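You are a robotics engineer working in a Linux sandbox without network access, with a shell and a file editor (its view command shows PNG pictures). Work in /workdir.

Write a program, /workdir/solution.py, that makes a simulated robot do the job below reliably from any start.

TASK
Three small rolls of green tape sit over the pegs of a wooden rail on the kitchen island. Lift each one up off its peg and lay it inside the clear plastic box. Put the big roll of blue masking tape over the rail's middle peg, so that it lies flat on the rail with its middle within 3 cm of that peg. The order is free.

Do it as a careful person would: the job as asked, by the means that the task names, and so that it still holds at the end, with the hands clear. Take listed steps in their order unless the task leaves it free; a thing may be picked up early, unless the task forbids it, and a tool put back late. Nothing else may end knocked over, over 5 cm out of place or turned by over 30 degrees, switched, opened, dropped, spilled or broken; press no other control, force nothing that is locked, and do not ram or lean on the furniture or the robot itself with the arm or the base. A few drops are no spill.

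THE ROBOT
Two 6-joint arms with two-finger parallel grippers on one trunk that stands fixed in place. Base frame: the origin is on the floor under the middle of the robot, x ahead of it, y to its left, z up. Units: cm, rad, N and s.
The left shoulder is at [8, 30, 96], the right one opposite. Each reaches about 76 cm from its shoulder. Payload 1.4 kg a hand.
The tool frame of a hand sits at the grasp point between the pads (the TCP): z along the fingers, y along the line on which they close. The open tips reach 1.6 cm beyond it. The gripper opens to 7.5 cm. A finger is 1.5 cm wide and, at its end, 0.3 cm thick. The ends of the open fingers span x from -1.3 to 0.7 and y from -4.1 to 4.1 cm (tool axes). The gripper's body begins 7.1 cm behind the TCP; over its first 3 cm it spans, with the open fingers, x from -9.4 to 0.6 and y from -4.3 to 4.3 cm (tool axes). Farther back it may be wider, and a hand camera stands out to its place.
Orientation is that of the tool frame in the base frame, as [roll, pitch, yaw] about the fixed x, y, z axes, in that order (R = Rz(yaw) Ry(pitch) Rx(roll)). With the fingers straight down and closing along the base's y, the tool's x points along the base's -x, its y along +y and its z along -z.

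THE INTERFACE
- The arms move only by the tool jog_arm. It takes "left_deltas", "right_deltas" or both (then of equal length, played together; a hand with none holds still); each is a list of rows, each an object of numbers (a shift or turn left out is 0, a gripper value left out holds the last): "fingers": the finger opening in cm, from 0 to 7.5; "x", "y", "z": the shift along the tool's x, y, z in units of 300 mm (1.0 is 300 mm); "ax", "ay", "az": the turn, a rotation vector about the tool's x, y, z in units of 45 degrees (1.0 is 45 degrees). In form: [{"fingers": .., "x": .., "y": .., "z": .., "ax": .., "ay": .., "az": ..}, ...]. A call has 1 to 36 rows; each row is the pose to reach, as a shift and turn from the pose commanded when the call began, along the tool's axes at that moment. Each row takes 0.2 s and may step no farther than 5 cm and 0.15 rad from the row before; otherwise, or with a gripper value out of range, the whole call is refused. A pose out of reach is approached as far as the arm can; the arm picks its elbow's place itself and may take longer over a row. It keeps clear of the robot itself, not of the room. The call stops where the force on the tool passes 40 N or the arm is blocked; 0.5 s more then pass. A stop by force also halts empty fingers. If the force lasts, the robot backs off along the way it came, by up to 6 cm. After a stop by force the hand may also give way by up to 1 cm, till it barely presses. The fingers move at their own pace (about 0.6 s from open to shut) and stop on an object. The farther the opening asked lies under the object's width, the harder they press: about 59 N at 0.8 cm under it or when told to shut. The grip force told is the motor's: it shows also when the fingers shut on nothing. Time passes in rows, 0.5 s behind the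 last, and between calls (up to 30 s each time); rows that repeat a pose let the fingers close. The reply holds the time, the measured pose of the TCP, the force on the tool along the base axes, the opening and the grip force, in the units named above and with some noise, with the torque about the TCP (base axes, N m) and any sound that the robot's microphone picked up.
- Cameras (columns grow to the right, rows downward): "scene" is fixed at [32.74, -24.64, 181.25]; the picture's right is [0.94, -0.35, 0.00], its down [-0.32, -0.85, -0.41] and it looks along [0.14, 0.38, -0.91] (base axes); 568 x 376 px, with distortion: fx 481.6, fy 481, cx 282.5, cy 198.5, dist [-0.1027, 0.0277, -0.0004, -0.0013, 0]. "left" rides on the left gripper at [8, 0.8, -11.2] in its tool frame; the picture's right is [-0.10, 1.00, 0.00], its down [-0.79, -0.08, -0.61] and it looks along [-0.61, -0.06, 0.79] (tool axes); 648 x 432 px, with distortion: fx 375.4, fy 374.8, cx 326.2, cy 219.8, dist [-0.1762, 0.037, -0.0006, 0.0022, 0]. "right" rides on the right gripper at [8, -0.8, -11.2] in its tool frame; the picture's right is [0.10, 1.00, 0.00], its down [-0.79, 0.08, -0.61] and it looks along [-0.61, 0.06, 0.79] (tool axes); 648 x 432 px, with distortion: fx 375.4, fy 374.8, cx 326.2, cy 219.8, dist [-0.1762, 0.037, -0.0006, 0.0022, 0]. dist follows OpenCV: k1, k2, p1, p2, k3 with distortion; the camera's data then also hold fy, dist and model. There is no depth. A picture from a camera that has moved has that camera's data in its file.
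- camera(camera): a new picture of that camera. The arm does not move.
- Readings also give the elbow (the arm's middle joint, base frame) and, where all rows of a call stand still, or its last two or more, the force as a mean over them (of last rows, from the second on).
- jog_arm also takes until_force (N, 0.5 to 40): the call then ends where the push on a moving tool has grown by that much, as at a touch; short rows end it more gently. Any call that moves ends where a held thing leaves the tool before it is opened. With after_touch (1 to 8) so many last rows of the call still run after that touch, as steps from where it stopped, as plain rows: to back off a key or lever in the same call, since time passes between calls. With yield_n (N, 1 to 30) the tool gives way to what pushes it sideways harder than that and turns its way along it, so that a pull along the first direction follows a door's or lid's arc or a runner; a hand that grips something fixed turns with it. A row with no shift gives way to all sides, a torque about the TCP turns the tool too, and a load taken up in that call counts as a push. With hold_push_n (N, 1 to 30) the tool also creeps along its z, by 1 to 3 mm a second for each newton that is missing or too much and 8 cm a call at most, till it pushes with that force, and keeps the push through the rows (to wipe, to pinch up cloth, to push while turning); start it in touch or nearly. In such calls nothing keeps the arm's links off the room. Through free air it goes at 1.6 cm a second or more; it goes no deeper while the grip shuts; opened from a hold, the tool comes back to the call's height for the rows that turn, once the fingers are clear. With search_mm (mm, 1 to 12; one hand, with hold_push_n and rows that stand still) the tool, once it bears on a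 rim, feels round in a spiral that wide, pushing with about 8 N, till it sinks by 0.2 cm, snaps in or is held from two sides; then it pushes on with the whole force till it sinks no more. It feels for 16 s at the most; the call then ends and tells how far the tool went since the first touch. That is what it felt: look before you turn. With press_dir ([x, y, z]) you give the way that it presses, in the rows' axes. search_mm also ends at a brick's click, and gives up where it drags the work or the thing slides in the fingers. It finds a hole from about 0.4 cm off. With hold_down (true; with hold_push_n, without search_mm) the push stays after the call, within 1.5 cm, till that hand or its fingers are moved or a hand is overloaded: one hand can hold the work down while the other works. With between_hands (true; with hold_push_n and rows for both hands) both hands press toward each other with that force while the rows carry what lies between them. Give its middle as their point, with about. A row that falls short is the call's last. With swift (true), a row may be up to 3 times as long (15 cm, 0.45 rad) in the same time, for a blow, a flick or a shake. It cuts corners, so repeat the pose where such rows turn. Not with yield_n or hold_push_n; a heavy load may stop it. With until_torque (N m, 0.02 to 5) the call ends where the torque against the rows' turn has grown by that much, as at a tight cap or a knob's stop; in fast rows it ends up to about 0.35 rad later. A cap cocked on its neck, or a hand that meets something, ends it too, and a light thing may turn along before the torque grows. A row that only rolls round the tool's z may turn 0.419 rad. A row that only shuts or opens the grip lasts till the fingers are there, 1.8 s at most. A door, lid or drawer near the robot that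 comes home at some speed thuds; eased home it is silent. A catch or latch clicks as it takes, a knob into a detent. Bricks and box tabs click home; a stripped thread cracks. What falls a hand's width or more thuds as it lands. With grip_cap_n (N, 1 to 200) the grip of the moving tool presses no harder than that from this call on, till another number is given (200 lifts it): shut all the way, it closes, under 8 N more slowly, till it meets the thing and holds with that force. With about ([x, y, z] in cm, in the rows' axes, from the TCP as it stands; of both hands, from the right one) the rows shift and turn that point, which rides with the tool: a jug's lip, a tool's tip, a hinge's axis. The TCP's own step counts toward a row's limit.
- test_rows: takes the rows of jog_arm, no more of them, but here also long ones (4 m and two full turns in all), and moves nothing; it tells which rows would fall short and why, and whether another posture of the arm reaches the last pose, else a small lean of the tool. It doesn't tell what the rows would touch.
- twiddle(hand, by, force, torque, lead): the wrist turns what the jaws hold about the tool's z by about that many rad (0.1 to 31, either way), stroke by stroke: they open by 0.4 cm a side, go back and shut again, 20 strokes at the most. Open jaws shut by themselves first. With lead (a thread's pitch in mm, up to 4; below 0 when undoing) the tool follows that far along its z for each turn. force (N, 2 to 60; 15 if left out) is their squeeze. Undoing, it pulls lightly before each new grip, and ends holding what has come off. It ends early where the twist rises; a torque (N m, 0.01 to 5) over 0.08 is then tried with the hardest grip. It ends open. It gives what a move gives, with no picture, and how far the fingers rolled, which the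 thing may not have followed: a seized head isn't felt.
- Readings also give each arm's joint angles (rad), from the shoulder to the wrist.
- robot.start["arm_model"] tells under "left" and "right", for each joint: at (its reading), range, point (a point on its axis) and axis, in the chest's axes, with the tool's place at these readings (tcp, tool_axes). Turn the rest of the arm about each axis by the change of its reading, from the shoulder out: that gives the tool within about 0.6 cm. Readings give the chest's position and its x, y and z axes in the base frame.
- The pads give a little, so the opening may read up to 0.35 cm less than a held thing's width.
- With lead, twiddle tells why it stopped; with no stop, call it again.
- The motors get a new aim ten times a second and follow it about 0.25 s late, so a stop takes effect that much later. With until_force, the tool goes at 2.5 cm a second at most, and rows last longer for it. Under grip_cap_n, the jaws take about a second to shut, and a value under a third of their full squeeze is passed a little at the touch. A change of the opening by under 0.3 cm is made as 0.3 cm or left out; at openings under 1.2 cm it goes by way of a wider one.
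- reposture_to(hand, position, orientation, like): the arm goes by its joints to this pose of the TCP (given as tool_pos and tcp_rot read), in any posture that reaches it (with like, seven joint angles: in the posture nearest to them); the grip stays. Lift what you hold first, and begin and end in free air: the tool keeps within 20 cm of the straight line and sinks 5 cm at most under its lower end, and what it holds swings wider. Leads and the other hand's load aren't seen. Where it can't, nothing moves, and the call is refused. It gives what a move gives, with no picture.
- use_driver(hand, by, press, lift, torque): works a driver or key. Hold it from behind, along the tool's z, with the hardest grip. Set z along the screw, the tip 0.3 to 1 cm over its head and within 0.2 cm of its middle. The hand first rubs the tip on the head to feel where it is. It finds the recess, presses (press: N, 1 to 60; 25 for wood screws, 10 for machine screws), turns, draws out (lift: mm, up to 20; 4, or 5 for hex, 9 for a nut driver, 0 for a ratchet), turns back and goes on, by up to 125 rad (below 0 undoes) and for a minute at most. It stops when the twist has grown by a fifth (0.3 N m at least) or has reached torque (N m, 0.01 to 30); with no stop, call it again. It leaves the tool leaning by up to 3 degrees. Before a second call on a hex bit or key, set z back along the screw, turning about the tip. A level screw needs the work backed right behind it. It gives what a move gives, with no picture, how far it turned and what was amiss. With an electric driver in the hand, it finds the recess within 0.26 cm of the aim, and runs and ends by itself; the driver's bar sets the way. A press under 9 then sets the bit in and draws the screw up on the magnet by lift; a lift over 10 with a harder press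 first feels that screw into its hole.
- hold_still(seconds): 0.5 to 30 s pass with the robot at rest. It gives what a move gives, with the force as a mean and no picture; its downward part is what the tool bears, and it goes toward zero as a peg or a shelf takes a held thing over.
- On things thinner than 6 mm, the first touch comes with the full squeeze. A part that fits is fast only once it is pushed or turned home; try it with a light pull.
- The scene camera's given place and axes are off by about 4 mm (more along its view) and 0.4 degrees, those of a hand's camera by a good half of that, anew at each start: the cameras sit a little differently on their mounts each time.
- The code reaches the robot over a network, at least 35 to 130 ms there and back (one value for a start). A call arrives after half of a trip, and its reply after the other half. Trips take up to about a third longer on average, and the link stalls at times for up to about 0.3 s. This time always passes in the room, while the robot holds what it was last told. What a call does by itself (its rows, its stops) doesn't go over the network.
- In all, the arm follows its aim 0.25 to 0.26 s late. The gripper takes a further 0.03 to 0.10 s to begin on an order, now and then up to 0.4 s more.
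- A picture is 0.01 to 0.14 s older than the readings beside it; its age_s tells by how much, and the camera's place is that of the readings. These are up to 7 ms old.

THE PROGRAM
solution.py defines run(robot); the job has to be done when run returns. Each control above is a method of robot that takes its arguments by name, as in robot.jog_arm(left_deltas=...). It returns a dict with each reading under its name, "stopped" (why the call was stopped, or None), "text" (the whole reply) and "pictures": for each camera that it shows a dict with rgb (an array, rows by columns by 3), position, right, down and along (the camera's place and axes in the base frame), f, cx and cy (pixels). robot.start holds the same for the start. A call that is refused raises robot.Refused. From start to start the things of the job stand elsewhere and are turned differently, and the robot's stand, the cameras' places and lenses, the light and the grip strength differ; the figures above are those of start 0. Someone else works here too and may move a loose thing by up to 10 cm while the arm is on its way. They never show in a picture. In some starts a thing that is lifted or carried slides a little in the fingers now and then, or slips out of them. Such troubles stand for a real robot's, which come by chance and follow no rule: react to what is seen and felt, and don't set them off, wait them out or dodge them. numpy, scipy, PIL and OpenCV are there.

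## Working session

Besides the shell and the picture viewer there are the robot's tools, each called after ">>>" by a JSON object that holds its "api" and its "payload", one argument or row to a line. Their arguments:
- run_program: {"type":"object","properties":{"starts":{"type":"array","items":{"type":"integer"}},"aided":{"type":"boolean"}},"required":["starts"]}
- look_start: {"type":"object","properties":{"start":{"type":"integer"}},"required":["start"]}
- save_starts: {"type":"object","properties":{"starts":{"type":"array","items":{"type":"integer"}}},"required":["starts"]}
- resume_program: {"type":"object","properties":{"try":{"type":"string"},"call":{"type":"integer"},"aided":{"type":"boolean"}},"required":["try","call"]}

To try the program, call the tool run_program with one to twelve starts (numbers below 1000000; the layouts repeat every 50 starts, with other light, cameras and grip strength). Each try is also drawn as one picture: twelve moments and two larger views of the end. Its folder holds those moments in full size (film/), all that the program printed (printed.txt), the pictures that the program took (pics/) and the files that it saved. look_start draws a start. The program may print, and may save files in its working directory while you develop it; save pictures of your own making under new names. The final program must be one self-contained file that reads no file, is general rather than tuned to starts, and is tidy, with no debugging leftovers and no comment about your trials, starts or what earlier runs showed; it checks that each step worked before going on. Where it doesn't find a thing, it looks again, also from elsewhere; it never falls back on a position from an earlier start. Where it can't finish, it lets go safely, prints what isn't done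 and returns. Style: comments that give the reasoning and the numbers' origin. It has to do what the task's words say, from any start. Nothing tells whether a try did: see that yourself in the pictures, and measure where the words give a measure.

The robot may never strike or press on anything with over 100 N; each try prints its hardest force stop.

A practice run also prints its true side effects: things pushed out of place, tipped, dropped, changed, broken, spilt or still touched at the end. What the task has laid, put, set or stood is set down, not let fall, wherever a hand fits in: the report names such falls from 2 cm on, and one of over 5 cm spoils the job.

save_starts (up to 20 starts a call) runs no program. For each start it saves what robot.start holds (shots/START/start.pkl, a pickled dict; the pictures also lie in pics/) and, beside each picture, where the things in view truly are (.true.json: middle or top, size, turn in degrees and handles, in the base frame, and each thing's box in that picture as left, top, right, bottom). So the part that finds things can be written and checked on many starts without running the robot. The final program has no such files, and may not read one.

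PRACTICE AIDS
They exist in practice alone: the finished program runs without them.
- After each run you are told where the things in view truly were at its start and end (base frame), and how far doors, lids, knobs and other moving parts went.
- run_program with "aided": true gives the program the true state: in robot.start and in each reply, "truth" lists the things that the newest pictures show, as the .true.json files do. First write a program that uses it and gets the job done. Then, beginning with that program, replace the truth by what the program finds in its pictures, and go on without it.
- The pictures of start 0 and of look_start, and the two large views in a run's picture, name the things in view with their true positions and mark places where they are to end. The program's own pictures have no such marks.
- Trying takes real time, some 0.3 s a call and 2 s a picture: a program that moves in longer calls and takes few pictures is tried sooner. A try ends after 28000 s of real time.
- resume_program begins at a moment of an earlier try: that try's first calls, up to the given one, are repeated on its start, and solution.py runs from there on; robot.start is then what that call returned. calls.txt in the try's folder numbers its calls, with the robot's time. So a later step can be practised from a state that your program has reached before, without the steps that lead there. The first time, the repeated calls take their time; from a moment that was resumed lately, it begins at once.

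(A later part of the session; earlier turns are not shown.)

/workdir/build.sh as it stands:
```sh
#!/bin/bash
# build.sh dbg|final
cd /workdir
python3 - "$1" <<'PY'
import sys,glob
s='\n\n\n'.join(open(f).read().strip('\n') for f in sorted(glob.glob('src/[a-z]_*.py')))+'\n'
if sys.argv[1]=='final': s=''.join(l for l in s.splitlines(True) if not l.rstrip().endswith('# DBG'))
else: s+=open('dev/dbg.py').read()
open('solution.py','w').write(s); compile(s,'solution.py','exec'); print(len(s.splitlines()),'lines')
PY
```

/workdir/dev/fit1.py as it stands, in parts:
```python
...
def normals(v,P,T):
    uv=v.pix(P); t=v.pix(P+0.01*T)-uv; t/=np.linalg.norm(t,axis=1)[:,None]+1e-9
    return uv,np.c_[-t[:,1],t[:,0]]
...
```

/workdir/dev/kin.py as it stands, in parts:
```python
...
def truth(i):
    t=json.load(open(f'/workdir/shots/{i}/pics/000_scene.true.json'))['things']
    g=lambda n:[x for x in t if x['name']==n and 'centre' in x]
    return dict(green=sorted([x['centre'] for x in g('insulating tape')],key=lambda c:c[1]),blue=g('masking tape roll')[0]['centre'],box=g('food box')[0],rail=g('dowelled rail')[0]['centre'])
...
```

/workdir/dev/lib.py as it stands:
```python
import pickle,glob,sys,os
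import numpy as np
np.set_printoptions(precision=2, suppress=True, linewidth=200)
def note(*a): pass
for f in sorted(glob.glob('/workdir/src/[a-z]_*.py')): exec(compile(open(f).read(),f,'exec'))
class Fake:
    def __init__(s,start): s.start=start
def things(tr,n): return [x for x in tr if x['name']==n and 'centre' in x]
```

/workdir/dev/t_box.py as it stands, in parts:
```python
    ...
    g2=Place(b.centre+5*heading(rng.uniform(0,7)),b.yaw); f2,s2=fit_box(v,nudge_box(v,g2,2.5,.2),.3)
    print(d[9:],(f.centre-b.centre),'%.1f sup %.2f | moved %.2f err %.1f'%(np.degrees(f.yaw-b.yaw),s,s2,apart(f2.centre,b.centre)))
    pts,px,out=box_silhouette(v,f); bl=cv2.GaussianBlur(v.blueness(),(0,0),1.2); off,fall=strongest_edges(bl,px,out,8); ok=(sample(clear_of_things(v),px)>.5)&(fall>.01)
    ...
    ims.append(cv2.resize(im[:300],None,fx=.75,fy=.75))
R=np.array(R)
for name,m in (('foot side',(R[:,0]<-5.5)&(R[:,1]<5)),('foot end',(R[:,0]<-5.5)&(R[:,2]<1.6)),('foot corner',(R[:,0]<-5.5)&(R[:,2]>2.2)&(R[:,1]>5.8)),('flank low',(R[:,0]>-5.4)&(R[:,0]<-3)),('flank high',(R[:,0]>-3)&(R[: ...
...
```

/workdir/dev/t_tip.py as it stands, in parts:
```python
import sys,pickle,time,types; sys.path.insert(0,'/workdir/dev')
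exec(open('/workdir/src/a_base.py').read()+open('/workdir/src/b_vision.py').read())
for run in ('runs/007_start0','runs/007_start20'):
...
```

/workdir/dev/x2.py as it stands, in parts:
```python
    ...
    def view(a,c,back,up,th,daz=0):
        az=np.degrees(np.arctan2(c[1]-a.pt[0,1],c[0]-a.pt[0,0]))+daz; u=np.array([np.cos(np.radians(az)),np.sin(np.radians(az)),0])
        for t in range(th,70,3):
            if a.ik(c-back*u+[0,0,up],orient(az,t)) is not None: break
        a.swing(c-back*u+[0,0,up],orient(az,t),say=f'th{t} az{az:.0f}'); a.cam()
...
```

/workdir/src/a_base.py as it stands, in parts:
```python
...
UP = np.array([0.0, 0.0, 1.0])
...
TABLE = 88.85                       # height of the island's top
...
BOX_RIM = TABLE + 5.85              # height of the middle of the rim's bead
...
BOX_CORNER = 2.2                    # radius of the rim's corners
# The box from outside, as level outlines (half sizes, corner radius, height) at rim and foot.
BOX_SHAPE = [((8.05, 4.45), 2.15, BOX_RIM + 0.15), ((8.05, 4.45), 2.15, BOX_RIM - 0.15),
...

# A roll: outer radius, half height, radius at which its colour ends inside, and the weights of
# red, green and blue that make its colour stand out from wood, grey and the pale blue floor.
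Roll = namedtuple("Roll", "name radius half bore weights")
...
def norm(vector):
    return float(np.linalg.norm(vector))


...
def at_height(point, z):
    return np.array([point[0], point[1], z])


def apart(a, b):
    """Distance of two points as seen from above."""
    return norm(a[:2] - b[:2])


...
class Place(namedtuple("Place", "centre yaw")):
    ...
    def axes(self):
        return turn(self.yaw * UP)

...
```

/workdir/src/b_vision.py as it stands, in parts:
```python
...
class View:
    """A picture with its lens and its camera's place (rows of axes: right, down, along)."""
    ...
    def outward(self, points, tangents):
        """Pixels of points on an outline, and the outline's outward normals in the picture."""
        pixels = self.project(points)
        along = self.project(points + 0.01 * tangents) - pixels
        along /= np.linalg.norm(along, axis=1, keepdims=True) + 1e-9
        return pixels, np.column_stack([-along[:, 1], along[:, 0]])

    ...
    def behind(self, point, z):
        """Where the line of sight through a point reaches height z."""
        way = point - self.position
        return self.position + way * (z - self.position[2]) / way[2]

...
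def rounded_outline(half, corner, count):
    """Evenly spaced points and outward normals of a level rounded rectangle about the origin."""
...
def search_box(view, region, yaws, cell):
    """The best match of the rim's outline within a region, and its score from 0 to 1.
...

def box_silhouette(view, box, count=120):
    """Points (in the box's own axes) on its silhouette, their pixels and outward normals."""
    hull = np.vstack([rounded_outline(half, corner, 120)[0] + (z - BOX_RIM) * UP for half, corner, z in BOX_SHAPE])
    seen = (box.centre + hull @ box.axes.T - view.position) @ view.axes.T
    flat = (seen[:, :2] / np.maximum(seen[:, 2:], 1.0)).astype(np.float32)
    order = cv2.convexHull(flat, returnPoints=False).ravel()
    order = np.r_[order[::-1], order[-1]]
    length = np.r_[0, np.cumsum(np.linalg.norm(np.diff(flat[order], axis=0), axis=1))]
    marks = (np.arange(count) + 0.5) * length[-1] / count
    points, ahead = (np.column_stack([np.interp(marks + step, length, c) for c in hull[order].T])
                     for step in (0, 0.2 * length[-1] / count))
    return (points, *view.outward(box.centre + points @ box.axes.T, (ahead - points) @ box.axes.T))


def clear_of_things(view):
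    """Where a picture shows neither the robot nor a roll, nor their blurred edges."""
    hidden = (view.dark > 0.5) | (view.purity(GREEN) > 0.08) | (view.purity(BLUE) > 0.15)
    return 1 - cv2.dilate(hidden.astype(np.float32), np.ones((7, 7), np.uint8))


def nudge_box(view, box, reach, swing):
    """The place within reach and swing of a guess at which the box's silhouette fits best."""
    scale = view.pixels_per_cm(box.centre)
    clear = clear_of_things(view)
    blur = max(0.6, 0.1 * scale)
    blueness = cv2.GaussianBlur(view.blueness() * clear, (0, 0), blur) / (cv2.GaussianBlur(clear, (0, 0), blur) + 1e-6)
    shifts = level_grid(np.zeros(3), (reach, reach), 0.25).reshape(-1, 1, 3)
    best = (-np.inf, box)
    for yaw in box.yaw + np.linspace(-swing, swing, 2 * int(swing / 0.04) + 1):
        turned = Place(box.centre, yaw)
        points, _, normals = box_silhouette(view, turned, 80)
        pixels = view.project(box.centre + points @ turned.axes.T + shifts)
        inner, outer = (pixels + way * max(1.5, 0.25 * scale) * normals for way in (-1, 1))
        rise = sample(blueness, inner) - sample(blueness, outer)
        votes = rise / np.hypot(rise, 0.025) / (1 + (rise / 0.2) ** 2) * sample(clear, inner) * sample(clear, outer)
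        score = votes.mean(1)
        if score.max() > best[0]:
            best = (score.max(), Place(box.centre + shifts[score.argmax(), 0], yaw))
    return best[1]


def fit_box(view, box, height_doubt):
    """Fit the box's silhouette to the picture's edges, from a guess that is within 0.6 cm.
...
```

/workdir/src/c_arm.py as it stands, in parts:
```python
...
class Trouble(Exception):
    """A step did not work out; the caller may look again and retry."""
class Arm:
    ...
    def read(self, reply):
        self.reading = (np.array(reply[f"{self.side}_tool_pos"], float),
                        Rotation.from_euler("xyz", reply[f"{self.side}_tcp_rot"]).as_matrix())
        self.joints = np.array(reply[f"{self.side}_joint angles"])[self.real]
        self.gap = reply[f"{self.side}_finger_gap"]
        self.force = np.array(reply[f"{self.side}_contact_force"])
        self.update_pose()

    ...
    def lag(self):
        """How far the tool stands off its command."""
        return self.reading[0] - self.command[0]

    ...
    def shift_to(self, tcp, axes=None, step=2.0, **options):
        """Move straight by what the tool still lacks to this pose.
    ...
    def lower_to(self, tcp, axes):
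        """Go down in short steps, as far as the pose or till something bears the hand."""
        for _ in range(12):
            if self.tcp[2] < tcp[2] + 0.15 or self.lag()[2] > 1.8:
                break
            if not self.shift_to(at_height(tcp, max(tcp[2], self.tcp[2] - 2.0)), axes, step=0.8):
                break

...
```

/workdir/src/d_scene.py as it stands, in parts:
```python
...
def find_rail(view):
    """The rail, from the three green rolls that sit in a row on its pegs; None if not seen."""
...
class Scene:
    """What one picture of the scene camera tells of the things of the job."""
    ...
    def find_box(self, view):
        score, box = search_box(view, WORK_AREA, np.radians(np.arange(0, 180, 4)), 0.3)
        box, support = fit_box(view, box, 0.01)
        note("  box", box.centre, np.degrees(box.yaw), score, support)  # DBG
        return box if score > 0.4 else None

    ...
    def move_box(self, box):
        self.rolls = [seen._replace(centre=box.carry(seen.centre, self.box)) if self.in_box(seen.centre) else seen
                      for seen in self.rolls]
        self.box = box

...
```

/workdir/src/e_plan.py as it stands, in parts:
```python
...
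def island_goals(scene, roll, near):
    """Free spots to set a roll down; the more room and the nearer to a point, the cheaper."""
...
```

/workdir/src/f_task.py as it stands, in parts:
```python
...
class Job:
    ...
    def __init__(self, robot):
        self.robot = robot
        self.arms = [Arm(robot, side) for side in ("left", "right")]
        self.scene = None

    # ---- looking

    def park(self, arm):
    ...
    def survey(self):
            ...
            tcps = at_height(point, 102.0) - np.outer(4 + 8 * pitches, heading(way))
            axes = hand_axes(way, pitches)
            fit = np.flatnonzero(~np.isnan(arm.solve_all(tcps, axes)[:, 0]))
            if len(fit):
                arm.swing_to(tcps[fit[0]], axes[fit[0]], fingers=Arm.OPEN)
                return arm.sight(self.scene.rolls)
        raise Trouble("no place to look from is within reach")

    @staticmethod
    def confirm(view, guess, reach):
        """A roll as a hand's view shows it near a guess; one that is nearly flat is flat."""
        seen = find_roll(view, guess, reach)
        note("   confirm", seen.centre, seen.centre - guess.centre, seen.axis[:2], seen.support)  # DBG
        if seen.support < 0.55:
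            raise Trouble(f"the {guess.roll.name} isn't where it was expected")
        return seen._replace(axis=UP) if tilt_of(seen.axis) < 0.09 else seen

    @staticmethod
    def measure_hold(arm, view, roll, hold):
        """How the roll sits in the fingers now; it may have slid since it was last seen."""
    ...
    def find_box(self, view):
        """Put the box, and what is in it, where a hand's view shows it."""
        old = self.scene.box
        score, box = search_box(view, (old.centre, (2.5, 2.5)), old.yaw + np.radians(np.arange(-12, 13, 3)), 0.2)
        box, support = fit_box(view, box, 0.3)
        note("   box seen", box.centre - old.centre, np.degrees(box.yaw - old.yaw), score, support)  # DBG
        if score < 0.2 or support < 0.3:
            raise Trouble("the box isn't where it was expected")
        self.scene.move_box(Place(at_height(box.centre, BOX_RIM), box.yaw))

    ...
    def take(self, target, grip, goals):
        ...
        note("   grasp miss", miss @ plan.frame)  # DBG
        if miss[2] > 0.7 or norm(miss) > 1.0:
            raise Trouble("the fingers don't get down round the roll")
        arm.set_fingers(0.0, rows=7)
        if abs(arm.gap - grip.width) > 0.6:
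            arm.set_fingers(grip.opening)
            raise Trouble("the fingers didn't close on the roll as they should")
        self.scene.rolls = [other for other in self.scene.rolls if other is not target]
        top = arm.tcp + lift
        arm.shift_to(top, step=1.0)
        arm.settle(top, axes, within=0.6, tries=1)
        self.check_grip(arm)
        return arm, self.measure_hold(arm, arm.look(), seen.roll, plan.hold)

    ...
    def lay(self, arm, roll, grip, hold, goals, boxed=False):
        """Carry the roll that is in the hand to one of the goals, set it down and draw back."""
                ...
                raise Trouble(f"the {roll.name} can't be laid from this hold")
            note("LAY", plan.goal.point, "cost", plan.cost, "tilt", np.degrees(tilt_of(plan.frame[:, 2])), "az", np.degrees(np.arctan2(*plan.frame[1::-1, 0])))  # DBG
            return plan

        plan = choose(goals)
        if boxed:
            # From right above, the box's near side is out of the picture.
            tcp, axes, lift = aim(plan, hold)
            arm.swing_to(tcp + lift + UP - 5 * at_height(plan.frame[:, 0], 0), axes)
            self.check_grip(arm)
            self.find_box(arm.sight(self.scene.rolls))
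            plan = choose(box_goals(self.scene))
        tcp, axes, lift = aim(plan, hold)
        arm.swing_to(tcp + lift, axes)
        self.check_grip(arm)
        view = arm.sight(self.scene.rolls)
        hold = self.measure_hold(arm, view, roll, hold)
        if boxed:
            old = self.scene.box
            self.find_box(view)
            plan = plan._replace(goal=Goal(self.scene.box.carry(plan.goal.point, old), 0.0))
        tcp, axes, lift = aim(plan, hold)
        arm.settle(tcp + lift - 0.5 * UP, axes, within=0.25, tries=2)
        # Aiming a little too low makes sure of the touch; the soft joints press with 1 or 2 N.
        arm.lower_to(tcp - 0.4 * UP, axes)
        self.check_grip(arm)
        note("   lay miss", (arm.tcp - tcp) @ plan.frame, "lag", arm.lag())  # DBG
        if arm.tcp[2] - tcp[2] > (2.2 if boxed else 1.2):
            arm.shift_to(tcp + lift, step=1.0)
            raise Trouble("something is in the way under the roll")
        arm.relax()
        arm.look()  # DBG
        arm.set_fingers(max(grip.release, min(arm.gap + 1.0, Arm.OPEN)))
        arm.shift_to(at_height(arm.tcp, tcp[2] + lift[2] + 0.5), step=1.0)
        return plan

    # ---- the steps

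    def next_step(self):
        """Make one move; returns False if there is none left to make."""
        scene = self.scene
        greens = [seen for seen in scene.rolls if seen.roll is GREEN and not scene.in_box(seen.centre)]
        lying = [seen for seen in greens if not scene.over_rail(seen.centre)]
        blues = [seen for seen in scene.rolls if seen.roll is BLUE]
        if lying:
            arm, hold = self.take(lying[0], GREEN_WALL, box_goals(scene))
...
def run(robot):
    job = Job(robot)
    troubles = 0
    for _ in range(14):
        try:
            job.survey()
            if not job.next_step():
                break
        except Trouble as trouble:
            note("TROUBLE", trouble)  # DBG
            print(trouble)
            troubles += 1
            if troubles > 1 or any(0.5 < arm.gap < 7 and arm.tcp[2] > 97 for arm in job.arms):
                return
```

View /workdir/out/m.png

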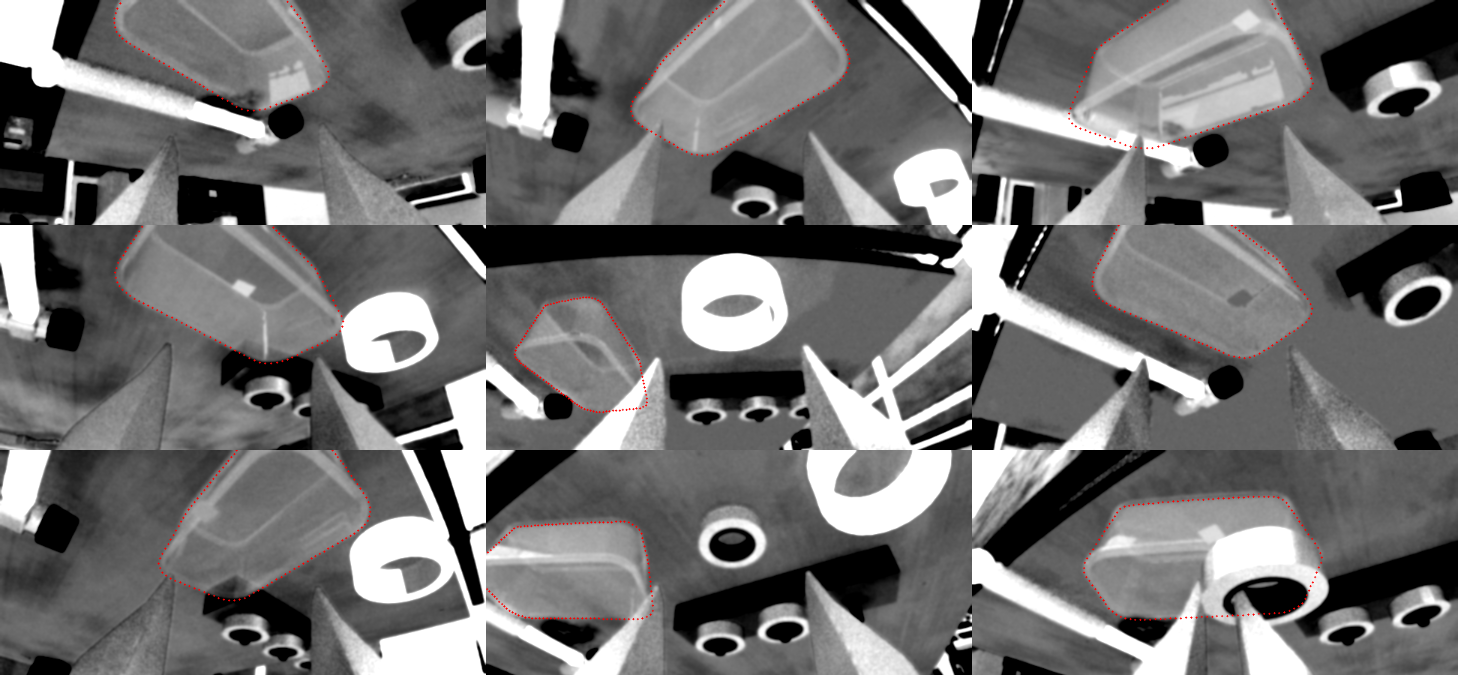

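```bash
cd /workdir; python3 - <<'EOF'
s=open('src/b_vision.py').read()
a=s.index("def box_silhouette("); b=s.index("def clear_of_things(")
s=s[:a]+'''def box_silhouette(view, box, count=100):
    """Points (in the box's own axes) on its silhouette, their pixels and outward normals."""
    def flatten(points):
        seen = (box.centre + points @ box.axes.T - view.position) @ view.axes.T
        return (seen[:, :2] / np.maximum(seen[:, 2:], 1.0)).astype(np.float32)

    hulls = []
    for part in BOX_PARTS:
        points = np.vstack([rounded_outline(half, corner, 120)[0] + (z - BOX_RIM) * UP for half, corner, z in part])
        order = cv2.convexHull(flatten(points), returnPoints=False).ravel()
        hulls.append(points[np.r_[order[::-1], order[-1]]])
    points, tangents = [], []
    for hull, other in permutations(hulls):
        length = np.r_[0, np.cumsum(np.linalg.norm(np.diff(flatten(hull), axis=0), axis=1))]
        marks = (np.arange(count) + 0.5) * length[-1] / count
        here, ahead = (np.column_stack([np.interp(marks + step, length, c) for c in hull.T])
                       for step in (0, 0.2 * length[-1] / count))
        cover = flatten(other)
        bare = [cv2.pointPolygonTest(cover, spot.tolist(), False) < 0 for spot in flatten(here)]
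        points.append(here[bare])
        tangents.append((ahead - here)[bare])
    points = np.vstack(points)
    return (points, *view.outward(box.centre + points @ box.axes.T, np.vstack(tangents) @ box.axes.T))


'''+s[b:]
s=s.replace("box_silhouette(view, turned, 80)","box_silhouette(view, turned, 60)")
open('src/b_vision.py','w').write(s)
s=open('src/a_base.py').read()
a=s.index("# The box from outside"); b=s.index("\n# A roll: outer")
s=s[:a]+'''# The box's rim and its tub from outside, each between two outlines (half sizes, corner, height).
BOX_PARTS = [[((8.07, 4.47), 2.3, BOX_RIM + 0.15), ((8.07, 4.47), 2.3, BOX_RIM - 0.2)],
             [((7.7, 4.1), 1.9, BOX_RIM - 0.2), ((7.05, 3.5), 1.5, TABLE + 0.2)]]
'''+s[b:]
open('src/a_base.py','w').write(s)
s=open('dev/t_box.py').read()
s=s.replace("    print(d[9:],","    E.append([*(f.centre-b.centre),np.degrees(f.yaw-b.yaw),s,s2 if apart(f2.centre,b.centre)>1 else 0]); (d[9:],").replace("R=[]","R=[];E=[]").replace("R=np.array(R)","R=np.array(R);E=np.array(E);print(np.median(E,0),E[:,4],E[:,5],np.linalg.norm(E[:,:2],axis=1),sep='\\n')")
open('dev/t_box.py','w').write(s)
EOF
python3 dev/t_box.py
```

```text
[-0.15 -0.17  0.03 -0.16  0.9   0.31]
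[0.33 0.96 0.91 0.97 0.49 0.96 0.8  0.88 0.94 0.75 0.73 0.92 0.88 1.   0.9  0.95 0.61 0.99 0.95 0.62 0.76]
[0.53 0.   0.47 0.   0.23 0.   0.4  0.38 0.23 0.37 0.18 0.41 0.   0.53 0.   0.   0.31 0.   0.43 0.37 0.33]
[1.94 0.17 0.32 0.51 0.51 0.17 0.07 0.18 0.27 0.17 0.17 0.32 0.3  0.57 0.44 0.33 0.12 0.3  0.19 0.7  0.12]
foot side 188 [-0.02  0.05  0.08]
foot end 30 [-0.03  0.01  0.08]
foot corner 46 [-0.21 -0.09  0.08]
flank low 94 [-0.07 -0.02  0.04]
flank high 57 [-0.18 -0.08 -0.  ]
rim side 432 [0.   0.02 0.04]
rim end 119 [-0.    0.02  0.05]
rim corner 215 [-0.07 -0.05 -0.01]
```

```bash
cd /workdir; sed -i 's/(8.07, 4.47), 2.3,/(8.08, 4.48), 2.4,/g; s/((7.7, 4.1), 1.9,/((7.65, 4.05), 2.0,/; s/((7.05, 3.5), 1.5,/((7.05, 3.53), 1.7,/' src/a_base.py
cat > dev/t_sbox.py <<'EOF'
exec(open('/workdir/dev/lib.py').read())
sys.path.insert(0,'dev'); from kin import truth
E=[]
def note(*a):
    if a[0].strip()=='box': last[:]=a[3:]
last=[]
for i in range(int(sys.argv[1]),60,2):
    st=pickle.load(open(f'shots/{i}/start.pkl','rb')); v=View(st['pictures']['scene']); sc=Scene(v,find_rail(v))
    try: t=truth(i)
    except Exception: continue
    bias=sc.rail.centre[:2]-t['rail'][:2]
    e=sc.box.centre[:2]-bias-t['box']['centre'][:2]; y=(np.degrees(sc.box.yaw)-t['box']['yaw']+90)%180-90
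    E.append([*e,y,*last,len(sc.rolls)])
    if norm(e)>.5 or abs(y)>2 or last[1]<.65 or len(sc.rolls)!=4: print(i,np.array(E[-1]))
E=np.array(E); print(E.mean(0),E.std(0),E.min(0),E.max(0),sep='\n')
EOF
export OMP_NUM_THREADS=1 OPENBLAS_NUM_THREADS=1; python3 dev/t_sbox.py 0 > out/p0.txt 2>&1 & python3 dev/t_sbox.py 1 > out/p1.txt 2>&1; wait; cat out/p0.txt out/p1.txt
```

```text
[-0.02 -0.06 -0.01  0.83  0.96  4.  ]
[0.09 0.11 0.46 0.04 0.05 0.  ]
[-0.25 -0.41 -0.89  0.67  0.76  4.  ]
[0.11 0.1  1.27 0.86 1.   4.  ]
55 [-0.04 -0.51  1.16  0.75  0.97  4.  ]
[-0.01 -0.03  0.04  0.78  0.91  4.  ]
[0.12 0.15 0.52 0.07 0.09 0.  ]
[-0.33 -0.51 -1.17  0.53  0.71  4.  ]
[0.22 0.18 1.16 0.86 1.   4.  ]
```

```bash
cd /workdir; python3 - <<'EOF'
s=open('src/d_scene.py').read()
s=s.replace("return box if score > 0.4 else None","return box if support > 0.6 else None")
open('src/d_scene.py','w').write(s)
s=open('src/f_task.py').read()
a=s.index("        score, box = search_box(view, (old"); b=s.index("        self.scene.move_box(")
s=s[:a]+'''        box, support = fit_box(view, nudge_box(view, old, 2.5, 0.2), 0.3)
        note("   box seen", box.centre - old.centre, np.degrees(box.yaw - old.yaw), support)  # DBG
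        # A box that was moved far can still match with one side; that gives about 0.5.
        if support < (0.5 if apart(box.centre, old.centre) < 0.8 else 0.7):
            raise Trouble("the box isn't where it was expected")
'''+s[b:]
s=s.replace("tcp + lift + UP - 5 * at_height","tcp + lift + UP - 4 * at_height").replace("tcp - 0.4 * UP","tcp - 0.3 * UP")
s=s.replace('''        self.scene = None

''','''        self.scene = None
        self.load = None                    # (arm, roll, grip, hold) while a roll is in a hand

''',1)
s=s.replace('''        top = arm.tcp + lift
''','''        self.load = (arm, seen.roll, grip, plan.hold)
        top = arm.tcp + lift
''')
s=s.replace('''    @staticmethod
    def check_grip(arm):
        if arm.gap < 0.5:
''','''    def check_grip(self, arm):
        if arm.gap < 0.5:
            self.load = None
''')
s=s.replace('''        arm.shift_to(at_height(arm.tcp, tcp[2] + lift[2] + 0.5), step=1.0)
''','''        self.load = None
        arm.shift_to(at_height(arm.tcp, tcp[2] + lift[2] + 0.5), step=1.0)
''')
s=s.replace('''    # ---- the steps
''','''    def unload(self):
        """Set a roll that is still in a hand down on a spot that is seen to be free now."""
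        arm, roll, grip, hold = self.load
        view = View(self.robot.camera(camera="scene")["pictures"]["scene"])
        fresh = Scene(view, self.scene.rail)
        fresh.box = fresh.box or self.scene.box
        fresh.rolls = [seen for seen in fresh.rolls if apart(view.behind(seen.centre, arm.tcp[2]), arm.tcp) > 7]
        self.scene = fresh
        self.lay(arm, roll, grip, hold, island_goals(fresh, roll, arm.tcp))

    # ---- the steps
''')
a=s.index("    troubles = 0")
s=s[:a]+'''    troubles = 0
    for _ in range(14):
        try:
            if job.load:
                job.unload()
            job.survey()
            if not job.next_step():
                break
        except Trouble as trouble:
            note("TROUBLE", trouble)  # DBG
            print(trouble)
            troubles += 1
            if troubles > 3:
                return
'''
open('src/f_task.py','w').write(s)
s=open('src/c_arm.py').read()
s=s.replace("self.lag()[2] > 1.8","self.lag()[2] > 1.6")
open('src/c_arm.py','w').write(s)
EOF
./build.sh dbg
```

```text
1348 lines
```

>>> {"api": "run_program", "payload": {
  "starts": [21,0],
  "aided": true
}}

```text
start 21: the program ran to its end; ended at 321 s after 227 calls; force stops 0; side effects: none; picture: runs/012_start21/film.png
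truly, at the start (base frame, cm): insulating tape middle [62.0, 22.6, 93.5], turned -90.0 degrees; food box top [45.2, -1.5, 89.2], turned -117.0 degrees; insulating tape middle [62.0, 6.6, 93.5], turned -90.0 degrees; insulating tape middle [62.0, 14.6, 93.5], turned -90.0 degrees; masking tape roll middle [48.2, 26.0, 90.6], turned -116.0 degrees; dowelled rail middle [62.0, 14.6, 90.7], turned -90.0 degrees; soft-face mallet middle [50.5, -21.9, 90.6], turned 0.0 degrees; food box middle [45.2, -1.5, 91.8], turned -117.0 degrees; dowel 1 middle [62.0, 22.6, 93.8], slid to 0.0 (shut -0.1, open 1.5); dowel 2 middle [62.0, 14.6, 93.8], slid to 0.0 (shut -0.1, open 1.5); dowel 3 middle [62.0, 6.6, 93.8], slid to 0.0 (shut -0.1, open 1.5)
truly, at the end (base frame, cm): insulating tape middle [47.1, 1.8, 90.1], turned -75.0 degrees; food box top [45.3, -1.6, 89.2], turned -118.0 degrees; insulating tape middle [45.6, -1.5, 92.0], turned -109.0 degrees; insulating tape middle [43.9, -4.7, 90.1], turned -88.0 degrees; masking tape roll middle [62.6, 14.6, 94.4], turned -140.0 degrees; dowelled rail middle [62.0, 14.6, 90.7], turned -90.0 degrees; dowel 1 middle [62.0, 22.6, 93.8], slid to 0.0 (shut -0.1, open 1.5)
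truly, parts that move: dowel 1 slides from -1 (shut) to 15 (open) mm: 0 at the start, 0 to 0 on the way, 0 at the end; dowel 2 slides from -1 (shut) to 15 (open) mm: 0 at the start, 0 to 0 on the way, 0 at the end; dowel 3 slides from -1 (shut) to 15 (open) mm: 0 at the start, 0 to 0 on the way, 0 at the end

start 0: the program ran to its end; ended at 282 s after 204 calls; force stops 0; side effects: dowel rail was pushed out of place; fit e d1 insulating tape3 is still touched; picture: runs/012_start0/film.png
truly, at the start (base frame, cm): insulating tape middle [62.0, 19.8, 93.5], turned -90.0 degrees; food box top [47.1, -6.8, 89.2], turned -104.0 degrees; insulating tape middle [62.0, 3.8, 93.5], turned -90.0 degrees; insulating tape middle [62.0, 11.8, 93.5], turned -90.0 degrees; masking tape roll middle [47.3, 15.0, 90.6], turned 176.0 degrees; dowelled rail middle [62.0, 11.8, 90.7], turned -90.0 degrees; food box middle [47.1, -6.8, 91.8], turned -104.0 degrees; soft-face mallet middle [50.6, -23.9, 90.6], turned -3.0 degrees; dowel 1 middle [62.0, 19.8, 93.8], slid to 0.0 (shut -0.1, open 1.5); dowel 2 middle [62.0, 11.8, 93.8], slid to 0.0 (shut -0.1, open 1.5); dowel 3 middle [62.0, 3.8, 93.8], slid to 0.0 (shut -0.1, open 1.5)
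truly, at the end (base frame, cm): insulating tape middle [46.1, -10.6, 90.1], turned -93.0 degrees; food box top [46.8, -6.9, 89.2], turned -104.0 degrees; insulating tape middle [54.4, 18.1, 93.5], turned -84.0 degrees; insulating tape middle [53.5, 27.4, 96.5], turned -55.0 degrees; masking tape roll middle [46.7, 15.2, 90.6], turned 179.0 degrees; dowelled rail middle [53.5, 26.1, 90.7], turned -84.0 degrees; dowel 2 middle [53.5, 26.1, 93.8], slid to 0.0 (shut -0.1, open 1.5); dowel 1 middle [52.7, 34.0, 93.8], slid to 0.0 (shut -0.1, open 1.5); dowel 3 middle [54.3, 18.1, 93.8], slid to 0.0 (shut -0.1, open 1.5); food box middle [46.8, -6.9, 91.8], turned -104.0 degrees; soft-face mallet middle [50.6, -23.9, 90.6], turned -3.0 degrees
truly, parts that move: dowel 1 slides from -1 (shut) to 15 (open) mm: 0 at the start, 0 to 0 on the way, 0 at the end; dowel 2 slides from -1 (shut) to 15 (open) mm: 0 at the start, 0 to 0 on the way, 0 at the end; dowel 3 slides from -1 (shut) to 15 (open) mm: 0 at the start, 0 to 0 on the way, 0 at the end
the box isn't where it was expected
the box isn't where it was expected
the box isn't where it was expected
something is in the way under the roll
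```

```bash
cd /workdir && cat dev/nt.sh && dev/nt.sh 012_start0 | head -100; wc -l src/*.py
```

```text
#!/bin/bash
# nt.sh RUN [pattern]  compact notes
grep -v -E '^    (mark|pic)|^  (roll|box) ' runs/$1/notes.txt | sed -E 's/ +/ /g; s/ F \[[^]]*\]//; s/\[ /[/g' | grep -E "${2:-.}"
 l 6 at [30.16 30.26 100.17] lag [-0.1 0.14 -0.33] gap 7.49 
 l 11 at [23.98 46.01 104.1 ] lag [-0.02 0.01 0.1 ] gap 7.49 
 r 6 at [29.74 -24.81 100.09] lag [-0.1 -0.08 -0.41] gap 7.49 
 r 11 at [24.09 -45.93 104.03] lag [0.09 0.07 0.03] gap 7.49 
 TRUTH insu [62.0, 19.8, 93.5] y-90 t0 | insu [62.0, 3.8, 93.5] y-90 t0 | insu [62.0, 11.8, 93.5] y-90 t0 | mask [47.3, 15.0, 90.6] y176 t0 |
 l 17 at [54.54 25.4 102.21] lag [-0.26 0.29 0.21] gap 7.49 
 learn 2.37 [0.99 0.99 0.98 0.98] [-0.18 -3.68 4.88 -4.45 -0.08 0.47] [-1.54 0.14 -0.08]
 confirm [61.09 19.84 93.55] [0.06 0.04 -0. ] [0. 0.] 0.96
TAKE left green roll [61.03 19.79 93.55] cost 1.13 hold [-0.64 0. 0.84] pitch 45.00 az -40.51 goal [52. 28. 88.85]
 l 5 at [60.55 20.66 99.48] lag [-0.03 0.41 0.6 ] gap 7.49 
 l 2 at [60.61 20.23 98.2 ] lag [0.09 0.37 0.94] gap 7.49 
 l 2 at [60.57 20.22 97.36] lag [0.04 0.34 0.42] gap 7.49 
 learn 1.48 [0.99 0.98 0.99] [-0.11 -3.34 4.72 -4.63 0.11 0.25] [-1.79 0.09 -0.16]
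 confirm [61.05 19.92 93.63] [-0.04 0.09 0.09] [0. -0.] 0.87
 l 4 at [60.35 20.13 94.63] lag [0.02 0.12 -0.01] gap 7.49 
 l 2 at [60.58 20.18 94.65] lag [0.04 -0.04 0.16] gap 7.49 
 l 2 at [60.46 20.27 94.36] lag [-0.06 -0.1 0.06] gap 7.49 
 confirm [59.76 20.81 93.98] [-1.29 0.88 0.35] [0.07 0.01] 0.64
 l 2 at [59.49 21.14 94.28] lag [0.19 -0.19 -0.49] gap 7.49 
 l 2 at [59.32 21.22 94.78] lag [0.22 -0.19 -0.54] gap 7.49 
 grasp miss [0.03 0.03 -0.04]
 l 7 at [59.22 21.32 94.75] lag [0.12 -0.09 -0.56] gap 5.93 
 l 6 at [59.24 21.33 99.44] lag [-0.25 -0.05 -0.4 ] gap 5.93 
 hold [1.52 -0.05 -0.39] [0. 0.] 0.88 gap 5.93
LAY [52. 28. 88.85] cost 0.98 tilt 0.00 az -2.49
 l 8 at [49.79 28.03 98.73] lag [-0.07 -0.11 -0.55] gap 5.93 
 learn 1.82 [0.97 0.97 0.97] [-0.14 -2.12 2.43 -4.02 -0.3 0.7 ] [-2.14 -0.06 0.15]
 hold [-0.01 -0.07 -0. ] [0. 0.] 1.00 gap 5.93
 l 2 at [49.71 28.09 98.79] lag [-0.15 -0.25 -0.55] gap 5.93 
 l 4 at [49.73 28.33 97.21] lag [-0.12 -0.17 -0.15] gap 5.93 
 l 4 at [49.77 28.33 95.74] lag [-0.07 -0.09 0.36] gap 5.93 
 l 4 at [49.75 28.3 93.76] lag [-0.05 -0.04 0.38] gap 5.93 
 l 4 at [49.72 28.24 91.77] lag [-0.06 -0.05 0.36] gap 5.93 
 l 3 at [49.95 28.22 90.95] lag [0.13 -0.06 0.56] gap 5.93 
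 l 2 at [50.01 28.19 90.94] lag [0.3 -0.09 0.75] gap 5.93 
 l 2 at [50. 28.2 90.93] lag [0.46 -0.11 0.94] gap 5.93 
 l 2 at [50.01 28.19 90.93] lag [0.64 -0.14 1.13] gap 5.93 
 l 2 at [50.02 28.19 90.91] lag [0.81 -0.17 1.31] gap 5.93 
 l 2 at [50.01 28.24 90.9 ] lag [0.98 -0.15 1.47] gap 5.93 
 l 2 at [50.01 28.21 90.9 ] lag [1.15 -0.17 1.63] gap 5.93 
 lay miss [0.16 0. -0.13] lag [1.15 -0.17 1.63]
 l 2 at [50.11 28.11 91.09] lag [0.29 -0.13 0.55] gap 5.93 
 l 5 at [50. 28.17 91.02] lag [0.18 -0.07 0.49] gap 7.49 
 l 10 at [50.35 28.14 98.33] lag [-0.1 0.03 -0.85] gap 7.49 
 l 2 at [50.61 28.12 100.77] lag [0.01 0.04 -0.59] gap 7.49 
 l 13 at [24.3 46.06 104.04] lag [0.3 0.06 0.02] gap 7.49 
 TRUTH insu [53.3, 28.0, 89.7] y-51 t0 | insu [62.0, 3.8, 93.5] y-90 t0 | insu [62.0, 11.8, 93.5] y-90 t0 | mask [47.3, 15.0, 90.6] y176 t0 |
 l 11 at [45.32 28.39 102.13] lag [-0.17 0.15 0.14] gap 7.49 
 learn 0.37 [0.97 0.95 0.99 0.98] [-0.15 -2.16 2.46 -4. 0.03 0.71] [-2.08 -0.01 0.24]
 confirm [52.24 28.06 89.81] [-0.04 0.12 0.01] [-0. 0.] 0.95
TAKE left green roll [52.29 27.94 89.8 ] cost 1.03 hold [-0.62 2.3 1.23] pitch 30.00 az -2.55 goal [45.34 -10.22 89.2 ]
 l 3 at [51.75 30.24 99.93] lag [0.03 -0.14 0.64] gap 4.20 
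 l 4 at [51.32 30.42 94.13] lag [-0.01 -0.14 0.25] gap 4.20 
 l 2 at [51.69 30.48 94.44] lag [-0.07 -0.04 0.18] gap 4.20 
 learn 0.74 [0.92 1. 0.97] [-0.05 -2.09 2.46 -4.04 -0.1 0.47] [-2.09 -0.01 0.16]
 confirm [52.22 28.11 89.85] [-0.03 0.05 0.04] [-0. 0.] 0.93
 l 4 at [51.7 30.41 92.82] lag [0.07 -0.06 0.65] gap 4.20 
 l 4 at [51.62 30.42 91.06] lag [0.11 -0.08 0.63] gap 4.20 
 confirm [52.21 28.14 89.84] [-0. 0.04 -0.01] [-0. 0.01] 1.00
 grasp miss [-0.07 -0.05 -0.01]
 l 7 at [51.61 30.36 90.98] lag [0.1 -0.14 0.56] gap 1.54 
 l 10 at [51.94 30.38 98.34] lag [-0.17 -0.08 -0.3 ] gap 1.51 
 l 2 at [51.82 30.34 98.83] lag [-0.01 -0.1 -0.72] gap 1.51 
 hold [0. 0.07 0.13] [-0. 0.] 1.00 gap 1.51
LAY [45.34 -10.22 89.2 ] cost 1.20 tilt 10.00 az -45.62
 l 14 at [43.47 -4.79 100.55] lag [-0.15 0.48 0.02] gap 1.51 
 learn 0.91 [1.] [0.23 -1.74 2.05 -3.57 -0.29 0.76] [-2.3 0.11 0.15]
 box seen [-0.44 0.28 0.32] 0.89 0.84
LAY [44.96 -9.96 89.2 ] cost 1.16 tilt 10.00 az -55.87
 l 3 at [46.16 -8.17 100.41] lag [-0.14 -0.12 0.78] gap 1.51 
 hold [-0.13 0.04 -0.01] [-0. -0.] 0.96 gap 1.51
 box seen [1.11 -2.15 -0.53] -7.37 0.62
TROUBLE the box isn't where it was expected
LAY [46. 28. 88.85] cost 0.76 tilt 0.00 az -2.86
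 l 14 at [45.55 30.22 98.88] lag [0.05 -0.1 -0.4 ] gap 1.51 
 learn 0.74 [0.97 0.99 0.99] [0.16 -1.63 1.79 -3.91 -0.13 1.07] [-2.38 0.16 0.25]
 hold [0. 0. 0.12] [-0. 0.] 1.00 gap 1.51
 l 2 at [45.34 30.33 98.66] lag [-0.08 -0.11 -0.39] gap 1.51 
 l 4 at [45.35 30.38 96.91] lag [-0.09 -0.07 -0.14] gap 1.51 
 l 4 at [45.48 30.32 95.47] lag [0.03 -0.09 0.4 ] gap 1.51 
 l 4 at [45.31 30.31 93.41] lag [-0.03 -0.12 0.35] gap 1.51 
 l 4 at [45.37 30.35 91.48] lag [-0.03 -0.11 0.41] gap 1.51 
 l 3 at [45.61 30.39 90.89] lag [0.15 -0.05 0.67] gap 1.51 
 l 2 at [45.61 30.36 90.88] lag [0.28 -0.02 0.93] gap 1.51 
 l 2 at [45.62 30.36 90.88] lag [0.42 0.02 1.2 ] gap 1.51 
 l 2 at [45.61 30.31 90.88] lag [0.55 0. 1.47] gap 1.51 
 l 2 at [45.61 30.33 90.88] lag [0.68 0. 1.73] gap 1.51 
 lay miss [0.11 0.01 -0.03] lag [0.68 0. 1.73]
 l 2 at [45.7 30.28 90.91] lag [0.22 -0.05 0.43] gap 1.51 
 l 5 at [45.67 30.33 90.9 ] lag [0.19 0. 0.42] gap 2.62 
 l 10 at [45.97 30.3 98.42] lag [-0.11 0.06 -0.74] gap 2.62 
 l 2 at [46.2 30.28 101.08] lag [-0.02 0.06 -0.18] gap 2.62 
 l 11 at [24.33 46.02 103.93] lag [0.33 0.02 -0.08] gap 7.49 
 TRUTH insu [47.4, 28.0, 89.7] y-51 t0 | insu [62.0, 3.8, 93.5] y-90 t0 | insu [62.0, 11.8, 93.5] y-90 t0 | mask [47.3, 15.0, 90.6] y176 t0 |
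 l 10 at [39.38 28.5 101.97] lag [-0.26 0.2 -0.02] gap 7.49 
 learn 0.59 [0.94 0.99 1. ] [0.17 -1.61 1.7 -4.01 0.16 0.99] [-2.31 0.16 0.44]
 confirm [46.38 28.04 89.79] [-0.04 0.09 -0.01] [-0. 0.] 0.98
TAKE left green roll [46.42 27.95 89.8 ] cost 1.04 hold [-0.62 2.3 1.23] pitch 30.00 az -2.90 goal [45.35 -10.23 89.2 ]
 l 3 at [45.94 30.27 99.48] lag [0.07 -0.09 0.2 ] gap 4.20 
 l 4 at [45.59 30.44 94.87] lag [0.12 -0.06 0.54] gap 4.20 
  113 src/a_base.py
  359 src/b_vision.py
  299 src/c_arm.py
  114 src/d_scene.py
  202 src/e_plan.py
  230 src/f_task.py
 1317 total
```

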